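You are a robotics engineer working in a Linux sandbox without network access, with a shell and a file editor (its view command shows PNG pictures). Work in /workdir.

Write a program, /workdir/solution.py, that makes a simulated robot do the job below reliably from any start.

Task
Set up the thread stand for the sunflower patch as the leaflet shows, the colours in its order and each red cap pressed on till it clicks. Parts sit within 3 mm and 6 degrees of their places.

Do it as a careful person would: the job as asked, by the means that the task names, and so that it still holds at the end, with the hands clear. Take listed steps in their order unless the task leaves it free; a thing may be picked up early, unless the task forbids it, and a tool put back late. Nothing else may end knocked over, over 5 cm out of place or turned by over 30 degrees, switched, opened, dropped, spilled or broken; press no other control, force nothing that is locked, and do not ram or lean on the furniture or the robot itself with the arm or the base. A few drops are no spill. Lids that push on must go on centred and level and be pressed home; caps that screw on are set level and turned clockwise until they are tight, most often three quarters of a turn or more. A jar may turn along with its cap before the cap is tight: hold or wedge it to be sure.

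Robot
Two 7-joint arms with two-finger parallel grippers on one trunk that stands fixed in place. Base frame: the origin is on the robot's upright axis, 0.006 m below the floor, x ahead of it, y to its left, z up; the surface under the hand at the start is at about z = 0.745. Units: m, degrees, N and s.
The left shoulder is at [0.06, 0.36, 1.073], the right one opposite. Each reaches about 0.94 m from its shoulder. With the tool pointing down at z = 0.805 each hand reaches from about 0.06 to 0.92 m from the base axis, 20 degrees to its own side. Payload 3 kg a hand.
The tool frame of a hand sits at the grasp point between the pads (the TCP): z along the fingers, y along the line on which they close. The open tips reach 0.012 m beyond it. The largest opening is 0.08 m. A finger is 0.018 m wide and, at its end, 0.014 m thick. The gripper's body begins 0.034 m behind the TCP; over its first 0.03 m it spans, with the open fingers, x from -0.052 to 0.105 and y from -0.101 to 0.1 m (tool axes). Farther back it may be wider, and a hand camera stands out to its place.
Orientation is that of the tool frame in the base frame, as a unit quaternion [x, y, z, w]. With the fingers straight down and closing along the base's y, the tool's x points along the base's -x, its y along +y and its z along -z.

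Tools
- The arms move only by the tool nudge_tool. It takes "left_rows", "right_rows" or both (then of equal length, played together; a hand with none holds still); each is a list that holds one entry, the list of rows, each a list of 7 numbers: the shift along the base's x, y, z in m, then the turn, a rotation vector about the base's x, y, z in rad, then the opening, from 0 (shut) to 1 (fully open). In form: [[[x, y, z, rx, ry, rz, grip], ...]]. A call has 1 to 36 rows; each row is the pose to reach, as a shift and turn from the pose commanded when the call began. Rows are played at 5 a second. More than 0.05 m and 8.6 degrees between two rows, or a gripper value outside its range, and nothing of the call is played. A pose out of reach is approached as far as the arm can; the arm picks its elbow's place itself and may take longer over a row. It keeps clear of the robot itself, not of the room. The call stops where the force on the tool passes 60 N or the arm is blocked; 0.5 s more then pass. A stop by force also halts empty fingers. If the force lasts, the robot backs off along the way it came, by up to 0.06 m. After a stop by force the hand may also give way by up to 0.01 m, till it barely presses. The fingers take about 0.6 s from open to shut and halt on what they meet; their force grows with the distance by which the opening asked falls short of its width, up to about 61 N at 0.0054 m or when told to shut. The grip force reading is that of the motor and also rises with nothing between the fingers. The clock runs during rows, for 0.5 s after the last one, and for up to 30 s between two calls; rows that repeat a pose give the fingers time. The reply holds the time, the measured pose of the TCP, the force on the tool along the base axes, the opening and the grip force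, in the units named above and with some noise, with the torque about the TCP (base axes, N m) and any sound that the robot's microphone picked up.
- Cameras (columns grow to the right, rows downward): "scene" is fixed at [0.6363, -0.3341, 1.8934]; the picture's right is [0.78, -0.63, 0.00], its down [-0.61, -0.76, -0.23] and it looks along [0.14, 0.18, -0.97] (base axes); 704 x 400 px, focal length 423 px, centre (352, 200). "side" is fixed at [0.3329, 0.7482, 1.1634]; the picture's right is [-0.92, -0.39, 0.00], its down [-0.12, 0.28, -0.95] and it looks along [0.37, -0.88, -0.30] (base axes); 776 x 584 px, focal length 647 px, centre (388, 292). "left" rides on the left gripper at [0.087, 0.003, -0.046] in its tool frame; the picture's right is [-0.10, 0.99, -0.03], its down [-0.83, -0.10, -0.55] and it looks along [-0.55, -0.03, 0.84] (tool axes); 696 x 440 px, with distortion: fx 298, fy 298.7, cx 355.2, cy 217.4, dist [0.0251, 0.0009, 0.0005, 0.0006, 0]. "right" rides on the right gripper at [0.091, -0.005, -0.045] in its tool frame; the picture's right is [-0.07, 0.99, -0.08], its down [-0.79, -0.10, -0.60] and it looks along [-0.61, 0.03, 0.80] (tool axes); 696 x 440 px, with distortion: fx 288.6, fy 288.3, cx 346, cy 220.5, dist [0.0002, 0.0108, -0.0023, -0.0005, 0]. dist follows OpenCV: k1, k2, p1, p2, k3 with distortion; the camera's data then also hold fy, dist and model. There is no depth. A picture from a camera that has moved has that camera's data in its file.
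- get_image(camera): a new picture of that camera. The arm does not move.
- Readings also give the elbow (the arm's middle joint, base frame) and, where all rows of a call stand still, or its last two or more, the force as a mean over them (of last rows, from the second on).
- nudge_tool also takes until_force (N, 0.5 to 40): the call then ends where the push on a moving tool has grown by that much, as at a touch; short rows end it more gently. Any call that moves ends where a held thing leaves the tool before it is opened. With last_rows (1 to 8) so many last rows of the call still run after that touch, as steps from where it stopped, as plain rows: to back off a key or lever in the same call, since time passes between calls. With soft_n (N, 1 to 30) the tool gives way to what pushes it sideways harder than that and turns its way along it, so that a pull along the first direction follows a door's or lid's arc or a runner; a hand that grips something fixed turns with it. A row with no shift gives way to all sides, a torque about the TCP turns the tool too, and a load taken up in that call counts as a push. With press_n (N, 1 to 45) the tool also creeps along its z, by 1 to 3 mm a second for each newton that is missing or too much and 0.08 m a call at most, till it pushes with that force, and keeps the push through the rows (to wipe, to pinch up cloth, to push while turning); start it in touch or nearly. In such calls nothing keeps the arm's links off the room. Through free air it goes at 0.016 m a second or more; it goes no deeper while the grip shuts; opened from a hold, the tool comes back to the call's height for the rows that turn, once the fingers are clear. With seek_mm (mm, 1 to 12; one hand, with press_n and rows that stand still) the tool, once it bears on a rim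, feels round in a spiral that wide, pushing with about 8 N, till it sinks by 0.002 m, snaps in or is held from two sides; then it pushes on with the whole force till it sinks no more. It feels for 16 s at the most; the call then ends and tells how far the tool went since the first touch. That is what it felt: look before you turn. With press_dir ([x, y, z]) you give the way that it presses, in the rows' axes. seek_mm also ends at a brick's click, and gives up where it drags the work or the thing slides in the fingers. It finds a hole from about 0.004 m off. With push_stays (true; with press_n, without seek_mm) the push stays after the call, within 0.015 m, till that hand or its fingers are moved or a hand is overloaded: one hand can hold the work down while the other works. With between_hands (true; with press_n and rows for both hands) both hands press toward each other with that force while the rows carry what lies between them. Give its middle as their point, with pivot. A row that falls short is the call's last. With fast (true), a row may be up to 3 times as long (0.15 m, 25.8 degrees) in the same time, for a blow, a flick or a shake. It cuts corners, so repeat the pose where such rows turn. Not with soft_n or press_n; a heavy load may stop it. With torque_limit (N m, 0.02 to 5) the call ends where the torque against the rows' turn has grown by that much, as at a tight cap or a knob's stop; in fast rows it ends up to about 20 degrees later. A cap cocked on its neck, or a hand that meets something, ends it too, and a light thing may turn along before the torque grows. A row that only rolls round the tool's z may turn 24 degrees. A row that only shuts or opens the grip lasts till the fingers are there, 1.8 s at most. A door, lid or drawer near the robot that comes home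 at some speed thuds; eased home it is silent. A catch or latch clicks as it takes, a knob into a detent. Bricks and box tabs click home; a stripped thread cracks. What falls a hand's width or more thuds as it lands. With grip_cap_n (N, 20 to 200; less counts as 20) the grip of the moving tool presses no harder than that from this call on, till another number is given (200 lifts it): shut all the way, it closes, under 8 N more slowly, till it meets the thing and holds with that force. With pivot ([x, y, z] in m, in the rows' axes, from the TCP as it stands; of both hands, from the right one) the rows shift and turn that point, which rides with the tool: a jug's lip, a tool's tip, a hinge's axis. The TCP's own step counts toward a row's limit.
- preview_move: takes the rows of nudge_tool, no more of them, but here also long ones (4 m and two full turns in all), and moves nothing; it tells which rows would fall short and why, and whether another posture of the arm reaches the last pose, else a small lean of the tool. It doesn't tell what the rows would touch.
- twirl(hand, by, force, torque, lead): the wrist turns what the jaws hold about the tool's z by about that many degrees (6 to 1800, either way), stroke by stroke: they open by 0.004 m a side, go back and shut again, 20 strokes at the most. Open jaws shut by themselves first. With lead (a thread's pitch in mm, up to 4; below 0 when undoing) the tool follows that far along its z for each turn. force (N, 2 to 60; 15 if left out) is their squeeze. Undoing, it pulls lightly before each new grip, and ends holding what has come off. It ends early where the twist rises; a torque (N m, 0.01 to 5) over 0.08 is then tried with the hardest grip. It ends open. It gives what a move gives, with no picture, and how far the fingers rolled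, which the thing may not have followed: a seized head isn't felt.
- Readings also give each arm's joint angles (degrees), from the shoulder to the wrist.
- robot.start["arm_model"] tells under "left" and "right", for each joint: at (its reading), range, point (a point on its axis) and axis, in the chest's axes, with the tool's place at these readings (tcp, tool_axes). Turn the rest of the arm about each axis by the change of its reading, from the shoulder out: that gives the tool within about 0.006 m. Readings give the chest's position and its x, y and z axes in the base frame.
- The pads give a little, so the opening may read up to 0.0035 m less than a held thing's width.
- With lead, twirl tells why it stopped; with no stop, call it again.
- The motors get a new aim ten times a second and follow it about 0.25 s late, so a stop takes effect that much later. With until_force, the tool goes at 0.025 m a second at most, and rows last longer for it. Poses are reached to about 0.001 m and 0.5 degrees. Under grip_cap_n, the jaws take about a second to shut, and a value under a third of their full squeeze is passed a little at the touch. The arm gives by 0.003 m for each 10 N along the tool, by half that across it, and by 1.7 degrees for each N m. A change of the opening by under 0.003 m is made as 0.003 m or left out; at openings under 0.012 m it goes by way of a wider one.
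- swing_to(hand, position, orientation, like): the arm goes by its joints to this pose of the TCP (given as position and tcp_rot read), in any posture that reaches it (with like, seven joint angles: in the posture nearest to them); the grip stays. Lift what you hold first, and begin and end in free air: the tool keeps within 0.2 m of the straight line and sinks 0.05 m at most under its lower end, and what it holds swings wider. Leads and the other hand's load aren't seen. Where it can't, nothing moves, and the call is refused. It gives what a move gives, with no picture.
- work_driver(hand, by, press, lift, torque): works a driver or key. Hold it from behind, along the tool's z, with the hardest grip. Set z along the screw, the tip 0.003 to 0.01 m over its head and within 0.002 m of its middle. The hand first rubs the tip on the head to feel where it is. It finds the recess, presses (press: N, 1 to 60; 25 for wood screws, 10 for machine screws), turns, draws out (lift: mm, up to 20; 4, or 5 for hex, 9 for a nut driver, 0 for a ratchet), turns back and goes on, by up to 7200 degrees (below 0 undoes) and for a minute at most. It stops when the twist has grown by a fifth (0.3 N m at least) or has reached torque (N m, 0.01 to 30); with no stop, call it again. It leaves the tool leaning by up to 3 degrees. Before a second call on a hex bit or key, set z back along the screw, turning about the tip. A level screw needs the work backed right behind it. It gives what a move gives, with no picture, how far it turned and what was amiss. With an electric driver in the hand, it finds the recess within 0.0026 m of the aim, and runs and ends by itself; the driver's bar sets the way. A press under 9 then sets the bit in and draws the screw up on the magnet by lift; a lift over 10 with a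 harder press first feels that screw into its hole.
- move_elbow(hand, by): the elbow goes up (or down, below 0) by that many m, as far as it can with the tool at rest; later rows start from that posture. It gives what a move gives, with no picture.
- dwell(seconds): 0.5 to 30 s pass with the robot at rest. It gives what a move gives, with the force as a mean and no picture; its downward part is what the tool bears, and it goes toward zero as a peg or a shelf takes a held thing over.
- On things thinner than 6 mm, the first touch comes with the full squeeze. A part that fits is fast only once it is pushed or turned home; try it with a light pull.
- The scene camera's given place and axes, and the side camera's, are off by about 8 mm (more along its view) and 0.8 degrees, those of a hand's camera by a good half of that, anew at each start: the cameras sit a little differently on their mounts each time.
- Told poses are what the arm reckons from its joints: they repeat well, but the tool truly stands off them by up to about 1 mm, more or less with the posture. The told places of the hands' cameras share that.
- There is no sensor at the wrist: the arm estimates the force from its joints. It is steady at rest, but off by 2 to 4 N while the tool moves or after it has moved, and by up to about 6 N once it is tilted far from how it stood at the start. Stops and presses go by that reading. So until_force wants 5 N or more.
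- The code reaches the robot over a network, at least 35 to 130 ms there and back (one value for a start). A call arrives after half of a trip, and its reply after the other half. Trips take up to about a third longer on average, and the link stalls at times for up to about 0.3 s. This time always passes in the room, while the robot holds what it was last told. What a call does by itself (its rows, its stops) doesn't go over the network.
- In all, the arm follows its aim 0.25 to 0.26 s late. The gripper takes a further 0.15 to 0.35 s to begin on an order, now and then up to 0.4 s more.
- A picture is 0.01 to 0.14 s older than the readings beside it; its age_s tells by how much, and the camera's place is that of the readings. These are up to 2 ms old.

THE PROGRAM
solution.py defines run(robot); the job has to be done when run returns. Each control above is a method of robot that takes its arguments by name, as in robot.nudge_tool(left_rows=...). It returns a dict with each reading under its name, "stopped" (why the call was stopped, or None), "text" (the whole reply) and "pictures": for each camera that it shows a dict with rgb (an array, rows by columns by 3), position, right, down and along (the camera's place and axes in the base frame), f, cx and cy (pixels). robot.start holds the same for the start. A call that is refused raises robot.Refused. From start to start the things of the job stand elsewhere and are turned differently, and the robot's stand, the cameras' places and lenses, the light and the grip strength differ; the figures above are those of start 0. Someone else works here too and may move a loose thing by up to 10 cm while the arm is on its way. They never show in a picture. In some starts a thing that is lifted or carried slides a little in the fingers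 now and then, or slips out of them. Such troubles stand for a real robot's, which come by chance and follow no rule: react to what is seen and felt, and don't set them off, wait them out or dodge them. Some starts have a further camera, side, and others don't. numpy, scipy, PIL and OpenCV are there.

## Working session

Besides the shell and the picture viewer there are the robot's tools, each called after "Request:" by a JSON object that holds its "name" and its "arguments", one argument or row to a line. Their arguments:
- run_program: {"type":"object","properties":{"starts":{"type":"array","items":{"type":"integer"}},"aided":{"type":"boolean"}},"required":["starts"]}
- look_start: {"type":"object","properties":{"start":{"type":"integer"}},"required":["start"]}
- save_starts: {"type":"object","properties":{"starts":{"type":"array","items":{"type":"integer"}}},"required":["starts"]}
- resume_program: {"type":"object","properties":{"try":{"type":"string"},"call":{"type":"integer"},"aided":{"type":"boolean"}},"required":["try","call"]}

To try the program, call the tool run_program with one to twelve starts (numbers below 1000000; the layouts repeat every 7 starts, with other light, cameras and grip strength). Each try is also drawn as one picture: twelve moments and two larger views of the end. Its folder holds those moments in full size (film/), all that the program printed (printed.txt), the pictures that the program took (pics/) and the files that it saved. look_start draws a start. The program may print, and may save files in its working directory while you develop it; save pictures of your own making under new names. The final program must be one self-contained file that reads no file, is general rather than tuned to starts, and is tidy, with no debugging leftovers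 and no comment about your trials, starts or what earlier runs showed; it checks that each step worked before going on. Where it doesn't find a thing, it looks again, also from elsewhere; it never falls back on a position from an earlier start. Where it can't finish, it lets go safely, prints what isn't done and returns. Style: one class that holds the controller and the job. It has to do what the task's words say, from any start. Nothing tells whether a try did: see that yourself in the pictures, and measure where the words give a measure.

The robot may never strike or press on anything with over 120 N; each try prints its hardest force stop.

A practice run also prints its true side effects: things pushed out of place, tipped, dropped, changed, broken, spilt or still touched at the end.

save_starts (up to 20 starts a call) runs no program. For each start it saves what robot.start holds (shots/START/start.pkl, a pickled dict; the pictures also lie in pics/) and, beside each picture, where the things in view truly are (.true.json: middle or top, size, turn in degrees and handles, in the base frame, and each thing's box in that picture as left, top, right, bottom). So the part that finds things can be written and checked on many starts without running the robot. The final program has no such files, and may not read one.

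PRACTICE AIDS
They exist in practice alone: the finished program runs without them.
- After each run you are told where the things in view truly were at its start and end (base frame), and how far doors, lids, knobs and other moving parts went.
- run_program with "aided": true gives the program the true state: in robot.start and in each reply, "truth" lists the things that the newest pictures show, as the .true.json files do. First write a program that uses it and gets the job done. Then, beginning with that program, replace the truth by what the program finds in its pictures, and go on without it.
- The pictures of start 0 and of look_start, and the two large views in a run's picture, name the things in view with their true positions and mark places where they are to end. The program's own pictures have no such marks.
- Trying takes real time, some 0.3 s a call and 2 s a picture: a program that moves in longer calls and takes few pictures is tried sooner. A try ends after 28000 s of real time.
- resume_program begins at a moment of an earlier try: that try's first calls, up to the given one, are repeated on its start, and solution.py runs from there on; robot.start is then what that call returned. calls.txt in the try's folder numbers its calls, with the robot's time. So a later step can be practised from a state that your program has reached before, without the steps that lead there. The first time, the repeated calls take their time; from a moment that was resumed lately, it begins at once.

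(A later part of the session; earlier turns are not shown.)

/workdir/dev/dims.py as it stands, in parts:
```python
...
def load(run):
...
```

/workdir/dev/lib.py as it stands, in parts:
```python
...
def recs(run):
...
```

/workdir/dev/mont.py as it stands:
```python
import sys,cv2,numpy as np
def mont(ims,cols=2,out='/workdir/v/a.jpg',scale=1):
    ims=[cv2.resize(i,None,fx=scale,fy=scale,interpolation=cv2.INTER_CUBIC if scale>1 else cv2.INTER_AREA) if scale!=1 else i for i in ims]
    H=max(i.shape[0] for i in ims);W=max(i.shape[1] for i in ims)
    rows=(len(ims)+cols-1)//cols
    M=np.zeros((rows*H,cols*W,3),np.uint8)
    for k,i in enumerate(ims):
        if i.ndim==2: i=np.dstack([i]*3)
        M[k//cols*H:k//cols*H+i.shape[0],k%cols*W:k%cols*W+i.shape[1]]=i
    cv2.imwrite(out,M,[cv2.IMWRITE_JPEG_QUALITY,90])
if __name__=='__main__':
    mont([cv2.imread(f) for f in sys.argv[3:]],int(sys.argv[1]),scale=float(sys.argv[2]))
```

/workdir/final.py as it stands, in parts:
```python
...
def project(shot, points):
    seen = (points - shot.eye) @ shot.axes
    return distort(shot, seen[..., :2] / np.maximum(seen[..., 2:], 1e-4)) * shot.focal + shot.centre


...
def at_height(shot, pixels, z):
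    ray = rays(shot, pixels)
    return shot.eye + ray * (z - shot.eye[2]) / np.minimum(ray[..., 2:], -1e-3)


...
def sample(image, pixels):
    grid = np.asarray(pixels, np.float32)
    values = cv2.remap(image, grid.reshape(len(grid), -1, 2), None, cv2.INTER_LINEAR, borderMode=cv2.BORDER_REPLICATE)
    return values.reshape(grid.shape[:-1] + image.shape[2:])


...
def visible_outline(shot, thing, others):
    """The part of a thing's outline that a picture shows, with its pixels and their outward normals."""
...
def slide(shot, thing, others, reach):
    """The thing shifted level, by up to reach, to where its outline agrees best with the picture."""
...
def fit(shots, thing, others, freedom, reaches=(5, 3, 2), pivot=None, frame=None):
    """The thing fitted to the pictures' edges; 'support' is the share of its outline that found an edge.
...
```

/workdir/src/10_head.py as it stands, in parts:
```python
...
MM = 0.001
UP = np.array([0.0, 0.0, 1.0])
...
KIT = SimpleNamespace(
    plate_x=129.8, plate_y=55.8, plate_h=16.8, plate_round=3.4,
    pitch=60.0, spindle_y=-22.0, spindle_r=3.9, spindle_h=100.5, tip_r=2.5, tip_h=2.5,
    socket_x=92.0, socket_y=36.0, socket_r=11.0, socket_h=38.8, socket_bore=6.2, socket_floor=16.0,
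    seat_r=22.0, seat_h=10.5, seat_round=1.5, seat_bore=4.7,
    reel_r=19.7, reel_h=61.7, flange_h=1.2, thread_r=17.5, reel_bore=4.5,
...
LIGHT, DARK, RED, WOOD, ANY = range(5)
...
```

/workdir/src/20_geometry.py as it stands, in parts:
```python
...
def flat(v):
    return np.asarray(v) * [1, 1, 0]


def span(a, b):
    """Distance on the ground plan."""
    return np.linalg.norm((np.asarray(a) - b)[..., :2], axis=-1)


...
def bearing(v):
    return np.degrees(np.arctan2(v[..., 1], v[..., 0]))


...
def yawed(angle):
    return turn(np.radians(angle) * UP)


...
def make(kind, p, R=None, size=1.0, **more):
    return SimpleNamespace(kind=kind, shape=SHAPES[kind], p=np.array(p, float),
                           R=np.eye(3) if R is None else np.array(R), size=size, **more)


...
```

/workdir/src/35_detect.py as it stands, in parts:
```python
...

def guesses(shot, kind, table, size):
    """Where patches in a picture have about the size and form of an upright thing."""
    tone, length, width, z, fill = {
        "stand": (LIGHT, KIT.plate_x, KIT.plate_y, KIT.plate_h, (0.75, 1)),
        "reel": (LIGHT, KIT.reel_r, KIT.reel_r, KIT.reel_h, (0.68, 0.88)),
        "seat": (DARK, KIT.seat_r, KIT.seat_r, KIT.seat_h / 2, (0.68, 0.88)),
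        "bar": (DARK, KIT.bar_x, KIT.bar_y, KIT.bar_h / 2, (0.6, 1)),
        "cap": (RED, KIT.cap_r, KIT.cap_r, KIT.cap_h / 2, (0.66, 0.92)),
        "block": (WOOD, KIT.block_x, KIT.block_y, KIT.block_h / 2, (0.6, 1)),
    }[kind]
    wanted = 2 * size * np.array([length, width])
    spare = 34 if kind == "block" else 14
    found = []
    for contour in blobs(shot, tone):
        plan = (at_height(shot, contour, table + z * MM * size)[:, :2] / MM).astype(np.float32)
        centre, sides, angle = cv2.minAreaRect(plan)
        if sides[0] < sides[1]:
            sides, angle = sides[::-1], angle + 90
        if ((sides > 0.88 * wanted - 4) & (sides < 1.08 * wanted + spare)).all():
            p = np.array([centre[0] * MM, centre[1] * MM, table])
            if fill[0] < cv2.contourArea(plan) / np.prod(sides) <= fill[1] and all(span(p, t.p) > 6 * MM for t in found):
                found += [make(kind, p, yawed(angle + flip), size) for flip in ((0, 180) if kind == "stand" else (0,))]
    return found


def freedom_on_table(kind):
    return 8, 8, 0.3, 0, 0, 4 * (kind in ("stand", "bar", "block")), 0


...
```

```bash
cd /workdir && cat src/40_arm.py src/50_job.py src/90_run.py dev/tail.py dev/lib.py
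```

```text
# ---------------------------------------------------------------- arm geometry
# A pose is x, y, z of the TCP, then heading (where the camera stands and the fingers lean to),
# pitch (the fingers' lean from the vertical) and roll (about the heading).

FINGERS_DOWN = np.diag([1.0, -1.0, -1.0])
HAND_BODY = [box(24, 102, -60, -34), box(32, 102, -104, -60), box(16, 28, -100, -42, x=-36),
             box(19, 22, -76, -32, x=92), box(30, 8, -104, -62, x=56), box(62, 62, -270, -104)]


def attitude(poses):
    poses = np.asarray(poses, float)
    angles = np.stack([poses[..., 3], poses[..., 5], -poses[..., 4]], -1)
    return Rotation.from_euler("ZXY", angles, degrees=True).as_matrix() @ FINGERS_DOWN


def pose_of(p, R, near_heading):
    heading, roll, pitch = Rotation.from_matrix(R @ FINGERS_DOWN).as_euler("ZXY", degrees=True)
    return np.array([*p, near_heading + wrap(heading - near_heading), -pitch, roll])


def shifted(poses, by):
    by = np.asarray(by, float)
    return poses + np.concatenate([by, 0 * by], -1)


def make_arm(start, hand):
    model, chest = start["arm_model"][hand], np.array(start["chest position"])
    p, R = np.array(start[hand + "_position"]), Rotation.from_quat(start[hand + "_tcp_rot"]).as_matrix()
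    camera = make_shot(start["pictures"][hand])
    limits = np.radians(np.array(model["range"]) + [5, -5])
    limits[3, 0] = np.radians(34)  # the elbow stays a little bent
    return SimpleNamespace(
        hand=hand, side=SIDE[hand], at=np.radians(model["at"]), limits=limits, axes=unit(np.array(model["axis"])),
        points=model["point"] + chest, tcp=model["tcp"] + chest,
        tool=Rotation.from_matrix(np.transpose(model["tool_axes"])).as_matrix(),
        camera_p=(camera.eye - p) @ R, camera_R=R.T @ camera.axes,
        aim=pose_of(p, R, 180 * SIDE[hand]), free_moves=4, opening=FULL_OPENING, held=None)


def forward(arm, joints):
    """TCPs, tool axes, and the joints' points and axes for a batch of joint angles."""
    R, t = np.tile(np.eye(3), (len(joints), 1, 1)), np.zeros((len(joints), 3))
    points, axes = [], []
    for point, axis, angle in zip(arm.points, arm.axes, (joints - arm.at).T[..., None, None]):
        points.append(R @ point + t)
        axes.append(R @ axis)
        cross = np.cross(np.eye(3), axis)
        R = R @ (np.eye(3) + np.sin(angle) * cross + (1 - np.cos(angle)) * (cross @ cross))
        t = points[-1] - R @ point
    return R @ arm.tcp + t, R @ arm.tool, np.stack(points, 1), np.stack(axes, 1)


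def wound(arm, poses):
    """The poses with their headings counted the way round that the wrist can turn."""
    poses = np.array(poses, float)
    middle = bearing(poses[..., :3] - arm.points[0]) + 130 * arm.side
    poses[..., 3] = middle + wrap(poses[..., 3] - middle)
    return poses


def strain(arm, poses):
    """How near each pose takes the arm to its limits, from 0 to about 1; infinite if out of reach."""
    result = np.full(len(poses), np.inf)
    near = np.linalg.norm(poses[:, :3] - 0.207 * attitude(poses)[:, :, 2] - arm.points[0], axis=1) < 0.81
    if not near.any():
        return result
    p, R = poses[near, :3], attitude(poses[near])
    outward = bearing(p - arm.points[0])
    low, high = arm.limits.T
    joints = np.tile(np.radians([0, 35, 0, 100, 0, 40, 0]), (len(p), 1))
    joints[:, 0] = np.radians(-arm.side * outward)
    twist = arm.side * (poses[near, 3] - outward) - 180
    joints[:, 6] = np.clip(np.radians(twist), low[6], high[6])
    for _ in range(50):
        tcp, tool, points, axes = forward(arm, joints)
        miss = np.hstack([p - tcp, 0.15 * np.cross(tool, R, axis=1).sum(2)])
        jacobian = np.concatenate([np.cross(axes, tcp[:, None] - points), 0.3 * axes], 2)
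        for _ in range(2):
            damped = jacobian.transpose(0, 2, 1) @ jacobian + 1e-4 * np.eye(6)
            step = (jacobian @ np.linalg.solve(damped, miss[..., None]))[..., 0]
            jacobian = jacobian * ~((joints <= low) & (step < 0) | (joints >= high) & (step > 0))[..., None]
        joints = np.clip(joints + step / np.maximum(1, abs(step).max(1) / 0.2)[:, None], low, high)
    room = np.minimum(np.degrees(np.minimum(joints - low, high - joints).min(1)), twist + 215)
    reached = (np.linalg.norm(miss, axis=1) < 0.5 * MM) & ((tool * R).sum((1, 2)) > 2.9)
    result[near] = np.where(reached, np.maximum(1 - room / 25, 0) ** 2, np.inf)
    return result


def clearance(arm, poses, opening, obstacles, load=()):
    """For each pose, how far hand, wrist, forearm and load stay from the obstacle points (0.05 at most).

    The fingers are known better than the rest and count 4 mm more room than they have.
    """
    fingers = finger_shape(opening)
    solids = fingers + HAND_BODY + list(load)
    mid, half = (np.array([getattr(s, name) for s in solids])[:, None] for name in ("mid", "half"))
    credit = 4 * MM * (np.arange(len(solids)) < len(fingers))[:, None]
    low, high = (mid - half).min(0) - 0.05, (mid + half).max(0) + 0.05
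    result = np.full(len(poses), 0.05)
    for i, (p, R) in enumerate(zip(poses[:, :3], attitude(poses))):
        local = (obstacles - p) @ R
        local = local[((local > low) & (local < high)).all(1)]
        gaps = np.linalg.norm(np.maximum(abs(local - mid) - half, 0), axis=2) + credit
        back = unit(flat(arm.points[0] - p))
        wrist = p - 0.207 * R[:, 2] + 0.088 * unit(back - (back @ R[:, 2]) * R[:, 2])
        tall = obstacles[obstacles[:, 2] > wrist[2] - 0.11] - wrist
        forearm = unit(back + 0.3 * UP)
        beside = tall - np.clip(tall @ forearm, 0, 0.35)[:, None] * forearm
        beside = np.hypot(np.maximum(span(beside, 0) - 0.07, 0), beside[:, 2]) - 0.06
        result[i] = min(gaps.min(initial=0.05), beside.min(initial=0.05))
    return result


def fingertip_drop(pitch):
    """How far the fingers' lowest corner lies under the TCP."""
    return 12 * MM * np.cos(np.radians(pitch)) + 9 * MM * abs(np.sin(np.radians(pitch)))


def line(a, b, stride):
    """Poses from a (left out) to b, at most a stride and 7.5 degrees apart."""
    count = int(max(1, np.ceil(np.linalg.norm(b[:3] - a[:3]) / stride), np.ceil(np.linalg.norm(b[3:] - a[3:]) / 7.5)))
    return list(np.linspace(a, b, count + 1)[1:])


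class ThreadStandJob:
    """The controller of both arms, and the job that they do."""

    def __init__(self, robot):
        self.robot = robot
        self.readings = dict(robot.start)
        self.arms = [make_arm(robot.start, hand) for hand in SIDE]
        self.mount_errors = {hand: np.zeros(6) for hand in SIDE}
        self.calibrated = False
        self.table, self.size = 0.745, 1.0
        self.things = []
        self.stand = None

    def note(self, *words):
        pass

    # ------------------------------------------------------------ moving

    def measured(self, arm):
        R = Rotation.from_quat(self.readings[arm.hand + "_tcp_rot"]).as_matrix()
        return pose_of(self.readings[arm.hand + "_position"], R, arm.aim[3])

    def width(self, arm):
        return self.readings[arm.hand + "_gripper_width"]

    def rows(self, arm, poses):
        poses = np.array(poses)
        turns = Rotation.from_matrix(attitude(poses) @ attitude(arm.aim).T).as_rotvec()
        grip = np.full((len(poses), 1), np.clip(arm.opening / FULL_OPENING, 0, 1))
        return {arm.hand + "_rows": [np.hstack([poses[:, :3] - arm.aim[:3], turns, grip]).tolist()]}

    def play(self, arm, poses, **options):
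        """Plays poses as rows; tells whether the hand got to the last one."""
        for first in range(0, len(poses), 36):
            batch = poses[first:first + 36]
            reply = self.robot.nudge_tool(**self.rows(arm, batch), **options)
            self.readings.update(reply)
            arm.aim = min(batch[::-1], key=lambda pose: np.linalg.norm(pose[:3] - self.measured(arm)[:3])
                          + abs(wrap(pose[3] - self.measured(arm)[3])) * MM)
            miss = self.measured(arm) - batch[-1]
            if reply["stopped"] or "press_n" in options or np.linalg.norm(miss[:3]) > 2.5 * MM:
                arm.aim, arm.free_moves = self.measured(arm), 0
                if reply["stopped"] or "out of reach" in reply["text"]:
                    return False
            else:
                # The hand settles a little off its aim, anew each time: the mean miss tells the true aim.
                arm.free_moves += 1
                arm.aim = batch[-1] + miss / min(arm.free_moves, 6)
        return True

    def glide(self, arm, pose, stride=0.02, **options):
        return self.play(arm, line(arm.aim, pose, stride), **options)

    def set_fingers(self, arm, opening, **options):
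        arm.opening = opening
        self.play(arm, [arm.aim] * 2, **options)

    def others(self, *left_out):
        """The things that stand in the room, but for the given ones."""
        held = [arm.held.thing for arm in self.arms if arm.held]
        return [t for t in self.things if not any(t is other for other in (*left_out, *held))]

    def route(self, arm, start, goal, stride):
        """Poses that go up, across and down, just high enough to clear everything."""
        obstacles, load = surface(*self.others()), []
        if arm.held:
            points = surface(altered(arm.held.thing, p=arm.held.p, R=arm.held.R))
            points = points[np.argsort(points @ np.linalg.svd(points - points.mean(0), full_matrices=False)[2][0])]
            load = [SimpleNamespace(mid=(part.min(0) + part.max(0)) / 2, half=np.ptp(part, axis=0) / 2)
                    for part in np.array_split(points, 8)]
        for z in max(start[2], goal[2]) + np.arange(0, 0.3, 0.015):
            above = [np.array([*pose[:2], z, *pose[3:]]) for pose in (start, goal)]
            if clearance(arm, np.array(line(*above, 0.02)), arm.opening, obstacles, load).min() > 0.018:
                break
        corners = [start, *above, goal]
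        legs = [line(a, b, stride) + [b] for a, b in zip(corners, corners[1:]) if abs(a - b).max() > 1e-4]
        return sum(legs, []) or [goal]

    def travel(self, arm, goal):
        """Takes a hand through free air, once the other one is out of the way."""
        for other in self.arms:
            if other is not arm:
                self.park(other)
        return self.play(arm, self.route(arm, arm.aim, goal, 0.025 if arm.held else 0.045))

    def park(self, arm):
        rest = np.array([0.45, 0.48 * arm.side, self.table + 0.3, 60 * arm.side, 10, 0])
        if not self.calibrated:
            rest[3] = arm.aim[3]
        if span(arm.aim[:3], rest[:3]) > 0.02:
            self.play(arm, self.route(arm, arm.aim, rest, 0.045))

    # ------------------------------------------------------------ looking

    def look(self, arm):
        shot = make_shot(self.robot.get_image(camera=arm.hand)["pictures"][arm.hand], arm.hand)
        shot.told_eye, shot.told_axes = shot.eye, shot.axes
        shot.R = shot.axes @ arm.camera_R.T
        shot.p = shot.eye - shot.R @ arm.camera_p
        shot.fingers = [SimpleNamespace(shape=finger_shape(self.width(arm)), p=shot.p, R=shot.R, size=1)]
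        if self.calibrated:
            shot.slack = 1.5 * MM
        remount(shot, self.mount_errors[arm.hand])
        return shot

    def view_pose(self, arm, target, distance, heading, pitch):
        """The pose that has the target a little above the middle of the hand's picture."""
        pose = np.array([0, 0, 0, heading, pitch, 0], float)
        pose[:3] = target - attitude(pose) @ (arm.camera_p + arm.camera_R @ unit(np.array([0, -0.12, 1])) * distance)
        return pose

    def look_at(self, target, distance, direction=-UP, arms=None):
        """A picture of a point from about that far and along about that direction, or None."""
        obstacles, options = surface(*self.others()), []
        for arm in arms or self.arms:
            views = list(itertools.product(distance * np.array([1, 1.25, 1.6]), range(0, 360, 20), (-15, 0, 15, 25, 35)))
            poses = wound(arm, [self.view_pose(arm, target, *view) for view in views])
            sight = target - poses[:, :3] - attitude(poses) @ arm.camera_p
            cost = (strain(arm, poses) + 4 * np.linalg.norm(sight / distance - unit(direction), axis=1)
                    + abs(poses[:, 3] - arm.aim[3]) / 200 + span(poses[:, :3], arm.aim[:3]))
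            options += [(c, arm, pose) for c, pose in zip(cost, poses) if c < np.inf and pose[2] > self.table + 0.06]
        for _, arm, pose in sorted(options, key=lambda option: option[0])[:60]:
            if clearance(arm, pose[None], arm.opening, obstacles)[0] > 0.025:
                self.travel(arm, pose)
                return self.look(arm)
        return None

    def sweep(self, y):
        """Pictures of each half of the table by its own hand, from three sides."""
        shots = []
        for arm in self.arms:
            views = [(0.8, 0.45, 175, 5), (0.7, 0.38, 100, 30), (0.74, 0.36, 10, 30)]
            for x, distance, heading, pitch in views if abs(arm.aim[3]) > 90 else views[::-1]:
                target = np.array([x, y * arm.side, self.table])
                self.travel(arm, self.view_pose(arm, target, distance, heading * arm.side, pitch))
                shots.append(self.look(arm))
        return shots

    def take_stock(self, shots):
        """Lists what stands on the table; tells whether the whole kit is among it."""
        self.things = []
        complete = True
        for kind, count in (("stand", 1), ("block", 1), ("reel", 4), ("seat", 4), ("cap", 4), ("bar", 1)):
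            found = detect(shots, kind, self.table, self.size, self.things)
            self.note("stock", kind, [(t.p[:2].round(3), round(t.support, 2)) for t in found])
            self.things += found if kind == "reel" else found[:count]
            complete &= len(found) >= count
        self.stand = next(iter(self.all_of("stand")), None)
        return complete

    def all_of(self, kind):
        return [t for t in self.things if t.kind == kind]

    def calibrate(self, shots):
        adjust(shots, self.things, self.mount_errors)
        self.table, self.size = self.stand.p[2], self.stand.size
        self.note("calibrated", self.table, self.size, self.mount_errors)

    def level_things(self):
        for thing in self.things:
            thing.p[2] = self.table

    def survey(self):
        """Finds the kit, and calibrates the hand cameras on it."""
        shots = self.sweep(0.18)
        self.table = table_height(shots, self.table)
        self.note("table", self.table)
        self.size = 0.97
        for y in (0.4, 0.05, None):
            complete = self.take_stock(shots)
            if self.stand:
                self.level_things()
                self.calibrate(shots)
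                complete = self.take_stock(shots)
            if complete or y is None:
                break
            shots += self.sweep(y)
        if not complete:
            raise RuntimeError("parts of the kit were not found")
        self.calibrated = True
        block = self.all_of("block")[0]
        loose = list(self.things)
        self.things += [make("mast", spot(block, x, 0, KIT.block_floor), size=self.size)
                        for x in (-KIT.block_hole, KIT.block_hole)]
        for arm in self.arms[::-1]:
            for sideways in (0.45, -0.15):
                shots.append(self.look_at(self.stand.p + 0.02 * UP, 0.24, [0.2, -sideways * arm.side, -1], [arm]))
        shots = [shot for shot in shots if shot]
        masts, self.things = self.all_of("mast"), loose
        self.level_things()
        self.calibrate(shots)
        for thing in self.things:
            thing.on = None
        for mast, x in zip(masts, (-KIT.block_hole, KIT.block_hole)):
            self.things.append(altered(mast, p=spot(block, x, 0, KIT.block_floor), on=block))
        return shots

    def name_reels(self, shots):
        reels = self.all_of("reel")
        gaps = []
        for reel in reels:
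            shares = thread_shares(shots, reel, self.others(reel))
            if shares is None:
                shot = self.look_at(reel.p, 0.25, [0.7, 0, -1])
                shares = thread_shares([shot] if shot else [], reel, self.others(reel))
            gaps.append(colour_gaps(np.ones(3) if shares is None else shares))
            reel.colour = None
            self.note("reel", reel.p, shares, gaps[-1].round(2))
        for i, j in zip(*linear_sum_assignment(gaps)):
            reels[i].colour = list(THREADS)[j]

    def read_leaflet(self, shots):
        """The colours for spindles 1 to 4, read from close by."""
        fixed = [make_shot(picture) for name, picture in self.robot.start["pictures"].items() if name not in SIDE]
        leaflet = find_leaflet(shots, self.table, self.things) or find_leaflet(fixed, self.table, self.things)
        for y in (0.0, 0.3, -0.3):
            if leaflet is None:
                shot = self.look_at(np.array([1.05, y, self.table + 0.1]), 0.55, [1, 0, -0.7])
                leaflet = find_leaflet([shot] if shot else [], self.table, self.things)
        if leaflet is None:
            raise RuntimeError("the leaflet was not found")
        self.note("leaflet", leaflet.p, leaflet.size, leaflet.support, leaflet.order, leaflet.misfit)
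        self.things.append(altered(leaflet, on=None))
        orders = [leaflet.order]
        for sideways in (0, 0.35, -0.35):
            direction = -leaflet.R[:, 2] + sideways * leaflet.R[:, 0] - 0.3 * UP
            shot = self.look_at(spot(leaflet, 30, 110), 0.36, direction)
            close = shot and find_leaflet([shot], self.table, self.others(self.things[-1]), [leaflet])
            if close:
                self.note("leaflet", close.p, close.size, close.support, close.order, close.misfit)
                if close.order in orders:
                    return close.order
                orders.append(close.order)
        raise RuntimeError("the leaflet could not be read")

    def run(self):
        shots = self.survey()
        self.name_reels(shots)
        self.read_leaflet(shots)


def run(robot):
    ThreadStandJob(robot).run()


# ---- development hooks
import pickle as _pk, time as _tm, traceback as _tb, copy as _cp
np.set_printoptions(suppress=True,linewidth=250,precision=4)
def _fmt(w):
    if isinstance(w,(float,np.floating)): return '%.4f'%w
    return str(w).replace('np.float64','').replace('array','')
class _Spy:
    def __init__(s,r,log): s._r=r; s._log=log; s.start=r.start; s.Refused=r.Refused; s.n=0
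    def __getattr__(s,name):
        def f(**k):
            s.n+=1
            try: rep=getattr(s._r,name)(**k)
            except s._r.Refused as e:
                s._log('  #%d %s REFUSED %s'%(s.n,name,e)); raise
            if name!='get_image':
                h=k.get('hand') or ('left' if 'left_rows' in k else 'right')
                extra=[l for l in rep['text'].split('\n') if not l.startswith(('left_','right_','chest','time_s')) and 'joints allow' not in l]
                rows=k.get(h+'_rows',[[[0]*7]])[0]
                s._log('  #%d %s %s t=%s n=%d d=%s %s -> %s F%s w%s/%s q%s %s %s'%(s.n,name[:5],h[0],rep.get('time_s'),len(rows),np.round(np.array(rows[-1][:3])*1000,1),{a:b for a,b in k.items() if 'rows' not in a} or '',rep.get(h+'_position'),rep.get(h+'_contact_force'),rep.get(h+'_gripper_width'),rep.get(h+'_grasp_force'),[int(q) for q in rep.get(h+'_joint angles',[])],rep['stopped'] or '',extra or ''))
            s.truth=rep.get('truth')
            return rep
        return f
def run(robot):
    fh=open('log.txt','w'); recs=[]; t0=_tm.process_time()
    def log(*w): fh.write(' '.join(_fmt(x) for x in w)+'\n'); fh.flush()
    spy=_Spy(robot,log)
    class Dev(ThreadStandJob):
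        def note(self,*w): log('[%d]'%(_tm.process_time()-t0),*w)
        def look(self,arm):
            s=super().look(arm)
            state={k:v for k,v in vars(self).items() if k not in('robot','readings')}
            recs.append(_pk.dumps(dict(n=spy.n,shot=altered(s,rgb=None),state=state,truth=spy.truth)))
            log('  #%d look %s'%(spy.n,arm.hand)); return s
    try:
        job=Dev(spy)
        if '_experiment' in globals(): _experiment(job)
        else: job.run()
    except Exception:
        log(_tb.format_exc()); print(_tb.format_exc()[-300:])
    _pk.dump(recs,open('recs.pkl','wb')); log('cpu',_tm.process_time()-t0)
import glob,pickle,sys,json,time
sys.path.insert(0,'/workdir/dev')
from mont import mont
for _f in sorted(glob.glob('/workdir/src/*.py')): pass
exec(compile(''.join(open(f).read() for f in sorted(glob.glob('/workdir/src/*.py'))),'/workdir/final.py','exec'))
np.set_printoptions(suppress=True,linewidth=200,precision=4)
def draw(shot,things,scale=2,others=None,crop=None,fingers=False):
    im=cv2.resize(np.clip(shot.rgb[:,:,::-1],0,255).astype(np.uint8),None,fx=scale,fy=scale,interpolation=cv2.INTER_CUBIC)
    for t in things:
        e=visible_outline(shot,t,[o for o in (things if others is None else others) if o is not t])
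        for u in e.pixels: cv2.circle(im,tuple(np.round(((u+.5)*scale-.5)*16).astype(int)),12,(255,0,255) if t.kind!='cap' else (0,255,0),-1,cv2.LINE_AA,4)
    if fingers:
        for f in shot.fingers:
            f=altered(f,shape=[altered(s,tone=0) for s in f.shape])
            for u in project(shot,outline(f,shot.eye)[0]): cv2.circle(im,tuple(np.round((u+.5)*scale-.5).astype(int)),1,(0,255,255),-1)
    if crop is not None:
        c,w=crop; u=((project(shot,np.array(c))+.5)*scale).astype(int); w=int(w*scale)
        im=cv2.getRectSubPix(im,(2*w,2*w),(float(u[0]),float(u[1])))
    return im
def recs(run):
    if not run.startswith('/'): run=sorted(glob.glob('/workdir/runs/'+run))[-1]
    R=[pickle.loads(b) for b in pickle.load(open(run+'/recs.pkl','rb'))]
    F=sorted([f for f in glob.glob(run+'/pics/*.png') if not f.split('/')[-1].startswith('000_') and ('left' in f or 'right' in f)],key=lambda f:int(f.split('/')[-1].split('_')[0]))
    assert len(F)==len(R),(len(F),len(R))
    out=[]
    for r,f in zip(R,F):
        r['shot'].rgb=cv2.GaussianBlur(cv2.imread(f)[:,:,::-1].astype(np.float32),(0,0),0.8); r['file']=f
        out.append(SimpleNamespace(**r,**r['state']))
    return out
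```

```bash
cd /workdir && ls runs runs/004_start10 runs/004_start10/pics shots/0 shots/0/pics && cat runs/004_start10/log.txt | cut -c1-260 | head -70; cat dev/mont.py
```

```text
runs:
002_start0
003_start0
003_start7
004_start1
004_start10
004_start13
004_start4

runs/004_start10:
calls.txt
film
film.png
log.txt
pics
printed.txt
recs.pkl
solution.py

runs/004_start10/pics:
000_left.json
000_left.png
000_right.json
000_right.png
000_scene.json
000_scene.png
000_side.json
000_side.png
003_left.json
003_left.png
006_left.json
006_left.png
009_left.json
009_left.png
013_right.json
013_right.png
015_right.json
015_right.png
018_right.json
018_right.png
022_left.json
022_left.png
025_left.json
025_left.png
027_left.json
027_left.png
031_right.json
031_right.png
034_right.json
034_right.png
036_right.json
036_right.png
039_right.json
039_right.png
041_right.json
041_right.png
045_left.json
045_left.png
047_left.json
047_left.png

shots/0:
pics
start.pkl

shots/0/pics:
000_left.json
000_left.png
000_left.true.json
000_right.json
000_right.png
000_right.true.json
000_scene.json
000_scene.png
000_scene.true.json
000_side.json
000_side.png
000_side.true.json
  #1 nudge r t=1.8 n=6 d=[-11.4 -79.  -73.3]  -> [0.4497, -0.4801, 1.0452] F[-0.8, 0.9, -1.3] w0.0801/0.1 q[-9, -17, -6, 139, -4, 67, -13]  
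  #2 nudge l t=4.9 n=12 d=[255.4 119.2  96. ]  -> [0.7339, 0.1968, 1.1155] F[-0.6, 0.1, -0.2] w0.0801/0.0 q[14, 30, -1, 67, 1, 86, 8]  
  #3 look left
  #4 nudge l t=6.7 n=15 d=[  -9.  -102.5  -76.2]  -> [0.7279, 0.1497, 1.1136] F[-1.0, 0.7, 0.3] w0.0801/0.1 q[18, 55, 1, 24, -7, 115, -21]  ['left hand out of reach, approached as far as the arm can: row 6 (row 6: the arm is stretched; short by 0.01 m and 7.0 
  #5 look left
  #6 nudge l t=11.9 n=23 d=[-72.3   5.6 -94.6]  -> [0.6557, 0.156, 1.0193] F[-1.7, 0.1, 0.4] w0.0801/0.1 q[16, 8, 2, 123, -36, 24, -120]  
  #7 look left
  #8 nudge l t=14.9 n=12 d=[-205.7  324.    25.7]  -> [0.4497, 0.4801, 1.0453] F[-0.4, -1.4, 1.2] w0.0801/0.0 q[4, -29, -21, 153, -13, 45, -177]  
  #9 nudge r t=18.1 n=13 d=[268.4 260.1  62.9]  -> [0.7177, -0.2191, 1.1075] F[1.2, 0.7, -1.0] w0.0801/0.0 q[6, 25, 7, 76, -2, 83, 8]  
  #10 look right
  #11 nudge r t=20.1 n=15 d=[ 21.8 106.2 -67.8]  -> [0.7299, -0.1616, 1.107] F[0.4, -0.2, -0.8] w0.0801/0.1 q[16, 53, 8, 28, -15, 114, -27]  ['right hand out of reach, approached as far as the arm can: row 7 (row 7: the arm is stretched; short by 0.01 m and 7.
  #12 look right
  #13 nudge r t=24.9 n=21 d=[-55.3  20.2 -86.9]  -> [0.6744, -0.1412, 1.0208] F[0.9, 0.9, -1.3] w0.0801/0.1 q[7, 12, 13, 118, -39, 28, -118]  
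  #14 look right
[0] table 0.7425
[1] stock stand [(([ 0.805, -0.093]), (0.94))]
[1] stock block [(([ 0.874, -0.392]), (0.99))]
[1] stock reel [(([0.642, 0.159]), (1.0)), (([0.698, 0.118]), (0.95)), (([0.614, 0.076]), (0.9)), (([0.849, 0.262]), (0.97)), (([0.763, 0.28 ]), (0.95)), (([0.783, 0.182]), (0.93))]
[2] stock seat [(([ 0.619, -0.358]), (1.0)), (([ 0.538, -0.241]), (1.0)), (([ 0.581, -0.431]), (1.0))]
[2] stock cap [(([ 0.736, -0.305]), (1.0)), (([ 0.685, -0.371]), (0.76)), (([ 0.692, -0.431]), (0.9)), (([ 0.722, -0.525]), (1.0))]
[3] stock bar [(([ 0.653, -0.13 ]), (0.88))]
[6] calibrated 0.7357 0.9952 {'left': ([-0.0009,  0.0042,  0.003 , -0.0054, -0.0003,  0.0008]), 'right': ([ 0.0066, -0.0067, -0.0076, -0.0015, -0.0057,  0.0006])}
[6] stock stand [(([ 0.808, -0.102]), (0.97))]
[6] stock block [(([ 0.875, -0.385]), (0.94))]
[7] stock reel [(([0.615, 0.07 ]), (0.97)), (([0.646, 0.164]), (1.0)), (([0.702, 0.122]), (0.96)), (([0.765, 0.287]), (0.96)), (([0.785, 0.187]), (0.95)), (([0.851, 0.268]), (0.91))]
[7] stock seat [(([ 0.621, -0.355]), (1.0)), (([ 0.538, -0.237]), (1.0)), (([ 0.584, -0.427]), (1.0))]
[7] stock cap [(([ 0.742, -0.314]), (1.0)), (([ 0.687, -0.37 ]), (1.0)), (([ 0.696, -0.43 ]), (0.82)), (([ 0.724, -0.522]), (0.84))]
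[8] stock bar [(([ 0.651, -0.133]), (0.99))]
  #15 nudge r t=36.2 n=13 d=[-224.4 -338.8   14.9]  -> [0.4498, -0.4804, 1.0357] F[0.0, 2.0, -1.4] w0.0801/0.0 q[-5, -27, -12, 154, -6, 43, -182]  
  #16 nudge l t=38.5 n=9 d=[ 205.8 -104.8  -35.5]  -> [0.6553, 0.3752, 1.0099] F[-1.2, -0.8, -0.6] w0.0801/0.0 q[12, 3, -15, 135, -13, 11, -159]  
  #17 look left
  #18 nudge l t=42.4 n=16 d=[ 69.7 -61.4  19.8]  -> [0.7256, 0.3132, 1.0289] F[-1.0, 0.1, -1.5] w0.0801/0.0 q[24, 30, -16, 83, -20, 78, -64]  
  #19 look left
  #20 nudge l t=46.0 n=15 d=[  9.  102.6  76.3]  -> [0.7345, 0.4164, 1.1054] F[-1.8, -0.5, 0.6] w0.0801/0.0 q[14, 28, -25, 75, 10, 83, -15]  
  #21 look left
  #22 nudge l t=48.8 n=11 d=[-284.3   63.7  -69.9]  -> [0.4501, 0.4798, 1.0357] F[-2.0, 0.9, 0.4] w0.0801/0.1 q[15, -19, -29, 140, -13, 66, -10]  
  #23 nudge r t=51.1 n=9 d=[224.7 118.8 -24.9]  -> [0.6745, -0.3618, 1.0107] F[1.4, 0.5, -0.5] w0.0801/0.2 q[2, 6, -3, 131, -17, 13, -155]  
  #24 look right
  #25 nudge r t=54.8 n=15 d=[65.5 27.9 19.9]  -> [0.7395, -0.3331, 1.0304] F[0.9, 1.5, 0.0] w0.0801/0.1 q[17, 32, -9, 80, -23, 79, -65]  
  #26 look right
  #27 nudge r t=58.4 n=15 d=[ -21.6 -106.5   68. ]  -> [0.7188, -0.4401, 1.0988] F[-0.3, 1.3, -0.3] w0.0801/0.1 q[6, 24, -16, 81, 5, 80, -15]  
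  #28 look right
[9] stock stand [(([ 0.808, -0.102]), (0.97))]
[9] stock block [(([ 0.876, -0.385]), (0.98))]
[9] stock reel [(([0.702, 0.122]), (0.96)), (([0.765, 0.287]), (0.96)), (([0.784, 0.187]), (0.97)), (([0.646, 0.164]), (1.0)), (([0.615, 0.07 ]), (0.97)), (([0.852, 0.268]), (0.92))]
[10] stock seat [(([ 0.621, -0.355]), (1.0)), (([ 0.538, -0.237]), (1.0)), (([ 0.584, -0.427]), (1.0)), (([ 0.538, -0.351]), (1.0))]
[10] stock cap [(([ 0.742, -0.314]), (1.0)), (([ 0.687, -0.37 ]), (1.0)), (([ 0.695, -0.429]), (1.0)), (([ 0.724, -0.523]), (1.0))]
[11] stock bar [(([ 0.651, -0.133]), (1.0))]
[15] calibrated 0.7366 0.9951 {'left': ([-0.0006,  0.0042,  0.0024, -0.0055, -0.0004,  0.0009]), 'right': ([ 0.0067, -0.0067, -0.0082, -0.0016, -0.0055,  0.0008])}
[16] stock stand [(([ 0.807, -0.102]), (0.97))]
[16] stock block [(([ 0.875, -0.385]), (0.98))]
[17] stock reel [(([0.702, 0.122]), (0.96)), (([0.764, 0.287]), (0.96)), (([0.784, 0.187]), (0.97)), (([0.646, 0.164]), (1.0)), (([0.614, 0.07 ]), (0.97)), (([0.851, 0.268]), (0.91))]
[18] stock seat [(([ 0.621, -0.355]), (1.0)), (([ 0.538, -0.236]), (1.0)), (([ 0.584, -0.427]), (1.0)), (([ 0.538, -0.35 ]), (1.0))]
[18] stock cap [(([ 0.741, -0.314]), (1.0)), (([ 0.687, -0.37 ]), (1.0)), (([ 0.694, -0.429]), (1.0)), (([ 0.724, -0.523]), (1.0))]
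[19] stock bar [(([ 0.651, -0.133]), (1.0))]
  #29 nudge r t=71.6 n=14 d=[  93.7  309.5 -175.4]  -> [0.8022, -0.1595, 1.0976] F[0.3, 2.0, -1.0] w0.0801/0.1 q[15, 58, -2, 24, 2, 97, -40]  ['right hand out of reach, approached as far as the arm can: row 8 (row 8: the arm is stretched; short by 0.031 m and 
  #30 look right
  #31 nudge r t=72.5 n=22 d=[  -0.1   29.8 -174.3]  -> [0.8005, -0.1593, 1.0974] F[0.8, 1.0, -0.8] w0.0801/0.1 q[16, 56, -3, 26, 2, 97, -36]  ['right hand out of reach, approached as far as the arm can: row 1 (row 1: the arm is stretched; short by 0.002 m and 
  #32 look right
  #33 nudge r t=76.6 n=15 d=[-350.5 -320.7  -60.8]  -> [0.4497, -0.4809, 1.037] F[1.3, 0.1, -0.3] w0.0801/0.1 q[-2, -26, -12, 151, -17, 47, -123]  
  #34 nudge l t=81.2 n=19 d=[ 337.1 -529.6 -116.1]  -> [0.787, -0.0495, 0.9198] F[-0.7, -0.5, 0.3] w0.0801/0.1 q[30, 59, -4, 51, 13, 56, -37]  
  #35 look left
  #36 nudge l t=82.4 n=18 d=[-60.8 -91.  -15.9]  -> [0.7798, -0.0581, 0.9197] F[-1.1, 0.6, -0.2] w0.0801/0.1 q[29, 72, -1, 27, 8, 73, -43]  ['left hand out of reach, approached as far as the arm can: row 2 (row 2: the arm is stretched; short by 0.003 m and 3.0
  #37 look left
[25] calibrated 0.7361 0.9958 {'left': ([-0.0008,  0.0043,  0.0029, -0.0053, -0.0005,  0.0009]), 'right': ([ 0.0065, -0.0067, -0.0079, -0.0016, -0.0054,  0.001 ])}
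[25] reel [0.7016 0.1221 0.7361] [0.1661 0.2173 0.3158] [0.53 0.65 1.47 0.93 0.82 0.58]
[25] reel [0.7644 0.2864 0.7361] [0.3053 0.2531 0.3456] [0.79 0.77 1.26 0.69 0.51 0.48]
[25] reel [0.7843 0.187  0.7361] [0.5068 0.4043 0.2136] [1.36 0.83 0.62 0.31 0.66 1.05]
[25] reel [0.6461 0.1635 0.7361] [0.2417 0.1761 0.1468] [1.11 0.75 0.97 0.35 0.58 0.79]
[25] reel [0.6147 0.0702 0.7361] [0.1611 0.2303 0.1534] [0.94 0.41 1.08 0.64 0.84 0.9 ]
import sys,cv2,numpy as np
def mont(ims,cols=2,out='/workdir/v/a.jpg',scale=1):
    ims=[cv2.resize(i,None,fx=scale,fy=scale,interpolation=cv2.INTER_CUBIC if scale>1 else cv2.INTER_AREA) if scale!=1 else i for i in ims]
    H=max(i.shape[0] for i in ims);W=max(i.shape[1] for i in ims)
    rows=(len(ims)+cols-1)//cols
    M=np.zeros((rows*H,cols*W,3),np.uint8)
    for k,i in enumerate(ims):
        if i.ndim==2: i=np.dstack([i]*3)
        M[k//cols*H:k//cols*H+i.shape[0],k%cols*W:k%cols*W+i.shape[1]]=i
    cv2.imwrite(out,M,[cv2.IMWRITE_JPEG_QUALITY,90])
if __name__=='__main__':
    mont([cv2.imread(f) for f in sys.argv[3:]],int(sys.argv[1]),scale=float(sys.argv[2]))
```

```bash
cd /workdir && python3 dev/mont.py 2 1 shots/0/pics/000_scene.png shots/1/pics/000_scene.png shots/3/pics/000_scene.png shots/4/pics/000_scene.png; ls -la v/a.jpg
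```

```text
-rw-r--r-- 1 agent agent 274568 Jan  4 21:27 v/a.jpg
```

View /workdir/v/a.jpg

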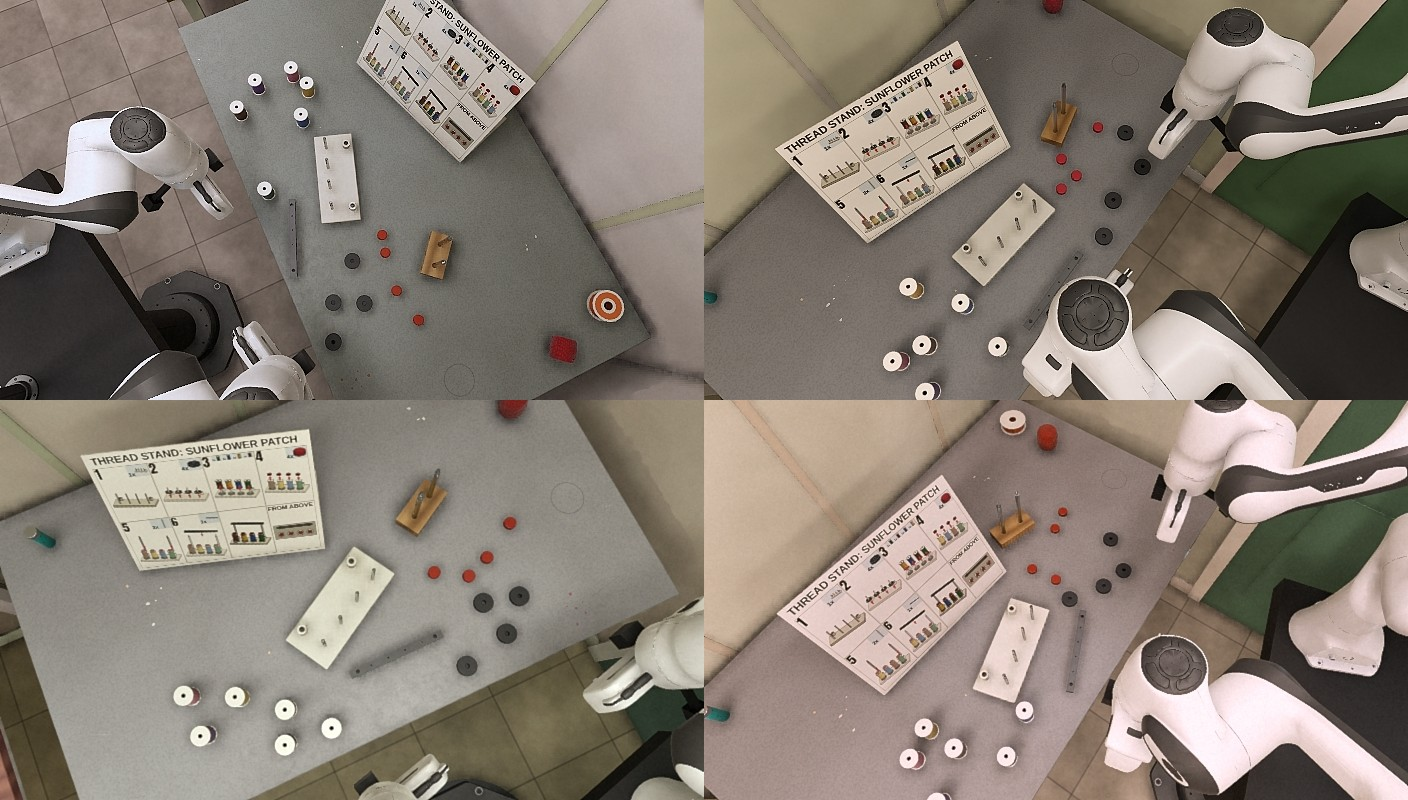

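```bash
cd /workdir && python3 -c "
import json
t=json.load(open('shots/4/pics/000_scene.true.json'))
print(type(t)); print(json.dumps(t)[:2500])"
cat > dev/bar1.py <<'E'
import sys; sys.path.insert(0,'dev')
from lib import *
def truth(n):
    out={}
    for f in glob.glob(f'/workdir/shots/{n}/pics/*.true.json'):
        t=json.load(open(f))
        for o in (t if isinstance(t,list) else t['things']): out[o['name']]=o
    return out
print(list(truth(4)))
E
python3 dev/bar1.py
```

```text
<class 'dict'>
{"time_s": 0.0, "things": [{"name": "thread stand base", "centre": [0.77, -0.036, 0.797], "size": [0.252, 0.109, 0.097], "yaw": -87.0, "tilt": 0, "foot_top_z": [0.748, 0.846], "box": [269, 198, 346, 304]}, {"name": "reel seat", "centre": [0.686, -0.215, 0.754], "size": [0.043, 0.043, 0.011], "yaw": -117.0, "tilt": 0, "foot_top_z": [0.748, 0.759], "box": [358, 191, 374, 207]}, {"name": "yellow embroidery reel", "centre": [0.867, 0.213, 0.778], "size": [0.039, 0.037, 0.06], "yaw": -89.0, "tilt": 0, "foot_top_z": [0.748, 0.808], "box": [211, 319, 235, 340]}, {"name": "reel seat", "centre": [0.579, -0.349, 0.754], "size": [0.043, 0.043, 0.011], "yaw": -86.0, "tilt": 0, "foot_top_z": [0.748, 0.759], "box": [411, 163, 428, 178]}, {"name": "blue embroidery reel", "centre": [0.677, 0.099, 0.778], "size": [0.039, 0.037, 0.06], "yaw": -111.0, "tilt": 0, "foot_top_z": [0.748, 0.808], "box": [312, 301, 330, 323]}, {"name": "reel seat", "centre": [0.614, -0.284, 0.754], "size": [0.043, 0.043, 0.011], "yaw": -82.0, "tilt": 0, "foot_top_z": [0.748, 0.759], "box": [391, 178, 408, 194]}, {"name": "brown embroidery reel", "centre": [0.787, 0.227, 0.778], "size": [0.039, 0.037, 0.06], "yaw": -147.0, "tilt": 0, "foot_top_z": [0.748, 0.808], "box": [241, 338, 264, 360]}, {"name": "reel seat",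 "centre": [0.643, -0.431, 0.754], "size": [0.043, 0.043, 0.011], "yaw": -117.0, "tilt": 0, "foot_top_z": [0.748, 0.759], "box": [399, 132, 414, 147]}, {"name": "green embroidery reel", "centre": [0.676, 0.202, 0.778], "size": [0.039, 0.037, 0.06], "yaw": -115.0, "tilt": 0, "foot_top_z": [0.748, 0.808], "box": [293, 347, 314, 367]}, {"name": "guide mast", "centre": [0.925, -0.332, 0.832], "size": [0.012, 0.012, 0.151], "yaw": -145.0, "tilt": 0, "foot_top_z": [0.756, 0.907], "box": [292, 102, 302, 134]}, {"name": "guide mast", "centre": [0.897, -0.383, 0.832], "size": [0.012, 0.012, 0.151], "yaw": 105.0, "tilt": 0, "foot_top_z": [0.756, 0.907], "box": [311, 90, 319, 123]}, {"name": "thread guide bar", "centre": [0.62, -0.091, 0.754], "size": [0.213, 0.017, 0.013], "yaw": -79.0, "tilt": 0, "foot_top_z": [0.748, 0.761], "box": [362, 210, 383, 293]}, {"name": "reel cap", "centre": [0.812, -0.262, 0.754], "size": [0.027, 0.027, 0.013], "yaw": -136.0, "tilt": 0, "foot_top_z": [0.748, 0.761], "box": [323, 164, 333, 174]}, {"name": "reel cap", "centre": [0.74, -0.256, 0.754], "size": [0.027, 0.027, 0.013], "yaw": -67.0, "tilt": 0, "foot_top_z": [0.748, 0.761], "box": [347, 174, 357, 185]}, {"name"
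['thread stand base', 'reel seat', 'yellow embroidery reel', 'blue embroidery reel', 'brown embroidery reel', 'green embroidery reel', 'guide mast', 'thread guide bar', 'reel cap']
```

```bash
cd /workdir && cat >> dev/lib.py <<'E'
def truth(n):
    out={}
    for f in glob.glob(f'/workdir/shots/{n}/pics/*.true.json'):
        for o in json.load(open(f))['things']: out[o['name'],tuple(o['centre'])]=o
    return list(out.values())
E
python3 - <<'E'
import re
s=open('/workdir/src/35_detect.py').read()
s=s.replace('''        "bar": (DARK, KIT.bar_x, KIT.bar_y, KIT.bar_h / 2, (0.6, 1)),
''','')
s=s.replace('''def guesses(shot, kind, table, size):
    """Where patches in a picture have about the size and form of an upright thing."""
''','''def bar_guesses(shot, table, size):
    """Bars whose end holes would be two dark dots of a picture."""
    grey = shot.rgb.mean(2) + 10
    depth = 1 - grey / cv2.morphologyEx(grey, cv2.MORPH_CLOSE, np.ones((21, 21)))
    dots = []
    for level in (0.25, 0.45):
        for contour in cv2.findContours((depth > level).astype(np.uint8), cv2.RETR_LIST, cv2.CHAIN_APPROX_NONE)[0]:
            if 5 < len(contour) < 80:
                rim = at_height(shot, contour[:, 0], table + KIT.bar_h * MM * size)
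                radii = span(rim, rim.mean(0)) / MM
                if radii.min() > 0.8 and radii.max() < 7.5:
                    dots.append(flat(rim.mean(0)) + table * UP)
    found = []
    for a, b in itertools.combinations(dots, 2):
        if abs(span(a, b) / (2 * KIT.socket_x * MM * size) - 1) < 0.07:
            between = sample(grey, project(shot, np.linspace(a, b, 40) + KIT.bar_h * MM * size * UP))
            plain = np.percentile(between, 30) > 0.6 * np.percentile(between, 95)
            if plain and all(span((a + b) / 2, t.p) > 6 * MM for t in found):
                found.append(make("bar", (a + b) / 2, yawed(bearing(b - a)), size))
    return found


def guesses(shot, kind, table, size):
    """Where patches in a picture have about the size and form of an upright thing."""
    if kind == "bar":
        return bar_guesses(shot, table, size)
''')
open('/workdir/src/35_detect.py','w').write(s)
E
cat > dev/bar1.py <<'E'
import sys; sys.path.insert(0,'dev')
from lib import *
ims=[]
for n in (1,4,10,13):
    R=recs(f'004_start{n}'); T=[t for t in truth(n) if 'bar' in t['name']][0]
    print(n,T['centre'],T['yaw'],len(R))
    for r in R[:12]:
        s=r.shot; c=np.array(T['centre']); z=T['foot_top_z'][0]
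        tb=make('bar',[c[0],c[1],z],yawed(T['yaw']),T['size'][0]/.22)
        sh=visible_outline(s,tb,[]).share
        t0=time.time(); G=guesses(s,'bar',z,0.97); t1=time.time()-t0
        F=[fit([s],slide(s,g,[],8*MM),[],freedom_on_table('bar')) for g in G]
        print('  ',r.n,'share %.2f'%sh,'t %.2f'%t1,len(G),[(round(span(f.p,c)*1000),round(f.support,2)) for f in F if f.support>0.45 or span(f.p,c)<0.02])
E
python3 dev/bar1.py | sed 's/np.float64//g'
```

```text
1 [0.59, 0.205, 0.737] -85.0 18
   3 share 0.08 t 0.10 54 [(525, (0.52)), (538, (0.66)), (534, (0.52)), (473, (0.48)), (576, (0.47)), (412, (0.48)), (430, (0.5)), (380, (0.48)), (408, (0.45)), (503, (0.52)), (463, (0.51))]
   5 share 1.00 t 0.08 38 [(2, (0.48))]
   7 share 0.95 t 0.06 23 [(2, (0.84)), (175, (0.52))]
   10 share 0.70 t 0.05 18 []
   12 share 0.41 t 0.05 18 [(223, (0.46)), (7, (0.67))]
   14 share 0.78 t 0.05 9 [(4, (0.62))]
   17 share 0.20 t 0.05 7 []
   19 share 0.49 t 0.08 35 [(284, (0.56)), (287, (0.45)), (2, (0.8)), (450, (0.45))]
   21 share 0.33 t 0.08 35 [(513, (0.46)), (406, (0.46))]
   24 share 0.00 t 0.03 5 []
   26 share 0.00 t 0.03 3 []
   28 share 0.00 t 0.04 4 []
4 [0.62, -0.091, 0.754] -79.0 18
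   3 share 1.00 t 0.08 52 [(406, (0.52)), (389, (0.53)), (6, (0.52))]
   5 share 0.38 t 0.04 18 [(5, (0.82)), (406, (0.86))]
   7 share 0.18 t 0.04 10 [(85, (0.67)), (90, (0.61))]
   10 share 1.00 t 0.08 46 [(3, (0.66)), (20, (0.55)), (4, (0.98)), (456, (0.56))]
   12 share 1.00 t 0.08 31 [(397, (0.5)), (206, (0.45)), (3, (0.79))]
   14 share 0.73 t 0.08 43 [(6, (0.55))]
   17 share 0.46 t 0.03 7 [(172, (0.46))]
   19 share 0.03 t 0.03 6 []
   21 share 0.37 t 0.06 20 []
   24 share 0.91 t 0.05 26 [(2, (0.68))]
   26 share 0.47 t 0.04 15 []
   28 share 1.00 t 0.06 21 [(1, (0.74))]
10 [0.652, -0.134, 0.742] -104.0 16
   3 share 1.00 t 0.06 16 [(427, (0.58)), (532, (0.53)), (12, (0.71))]
   5 share 1.00 t 0.05 14 [(164, (0.48)), (407, (0.46)), (423, (0.47)), (10, (0.69))]
   7 share 1.00 t 0.04 9 [(5, (0.55))]
   10 share 1.00 t 0.06 19 [(6, (0.89))]
   12 share 1.00 t 0.05 22 [(6, (0.76))]
   14 share 1.00 t 0.04 13 [(6, (0.87))]
   17 share 0.27 t 0.03 7 []
   19 share 0.00 t 0.03 6 []
   21 share 0.37 t 0.05 7 []
   24 share 0.51 t 0.03 17 [(4, (0.71))]
   26 share 0.74 t 0.03 10 [(2, (0.89))]
   28 share 1.00 t 0.04 8 [(4, (0.78))]
13 [0.588, -0.081, 0.755] -99.0 18
   3 share 1.00 t 0.05 13 [(8, (0.65))]
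   5 share 1.00 t 0.05 16 [(216, (0.46)), (6, (0.63))]
   7 share 0.19 t 0.03 5 []
   10 share 0.53 t 0.06 17 [(790, (0.46)), (490, (0.55))]
   12 share 1.00 t 0.05 19 [(8, (0.55))]
   14 share 0.76 t 0.04 13 [(3, (0.92))]
   17 share 0.00 t 0.02 3 [(212, (0.49))]
   19 share 0.00 t 0.02 3 []
   21 share 0.27 t 0.03 6 []
   24 share 0.27 t 0.03 8 []
   26 share 0.00 t 0.03 3 []
   28 share 0.38 t 0.04 23 [(514, (0.75)), (453, (0.52)), (450, (0.59))]
```

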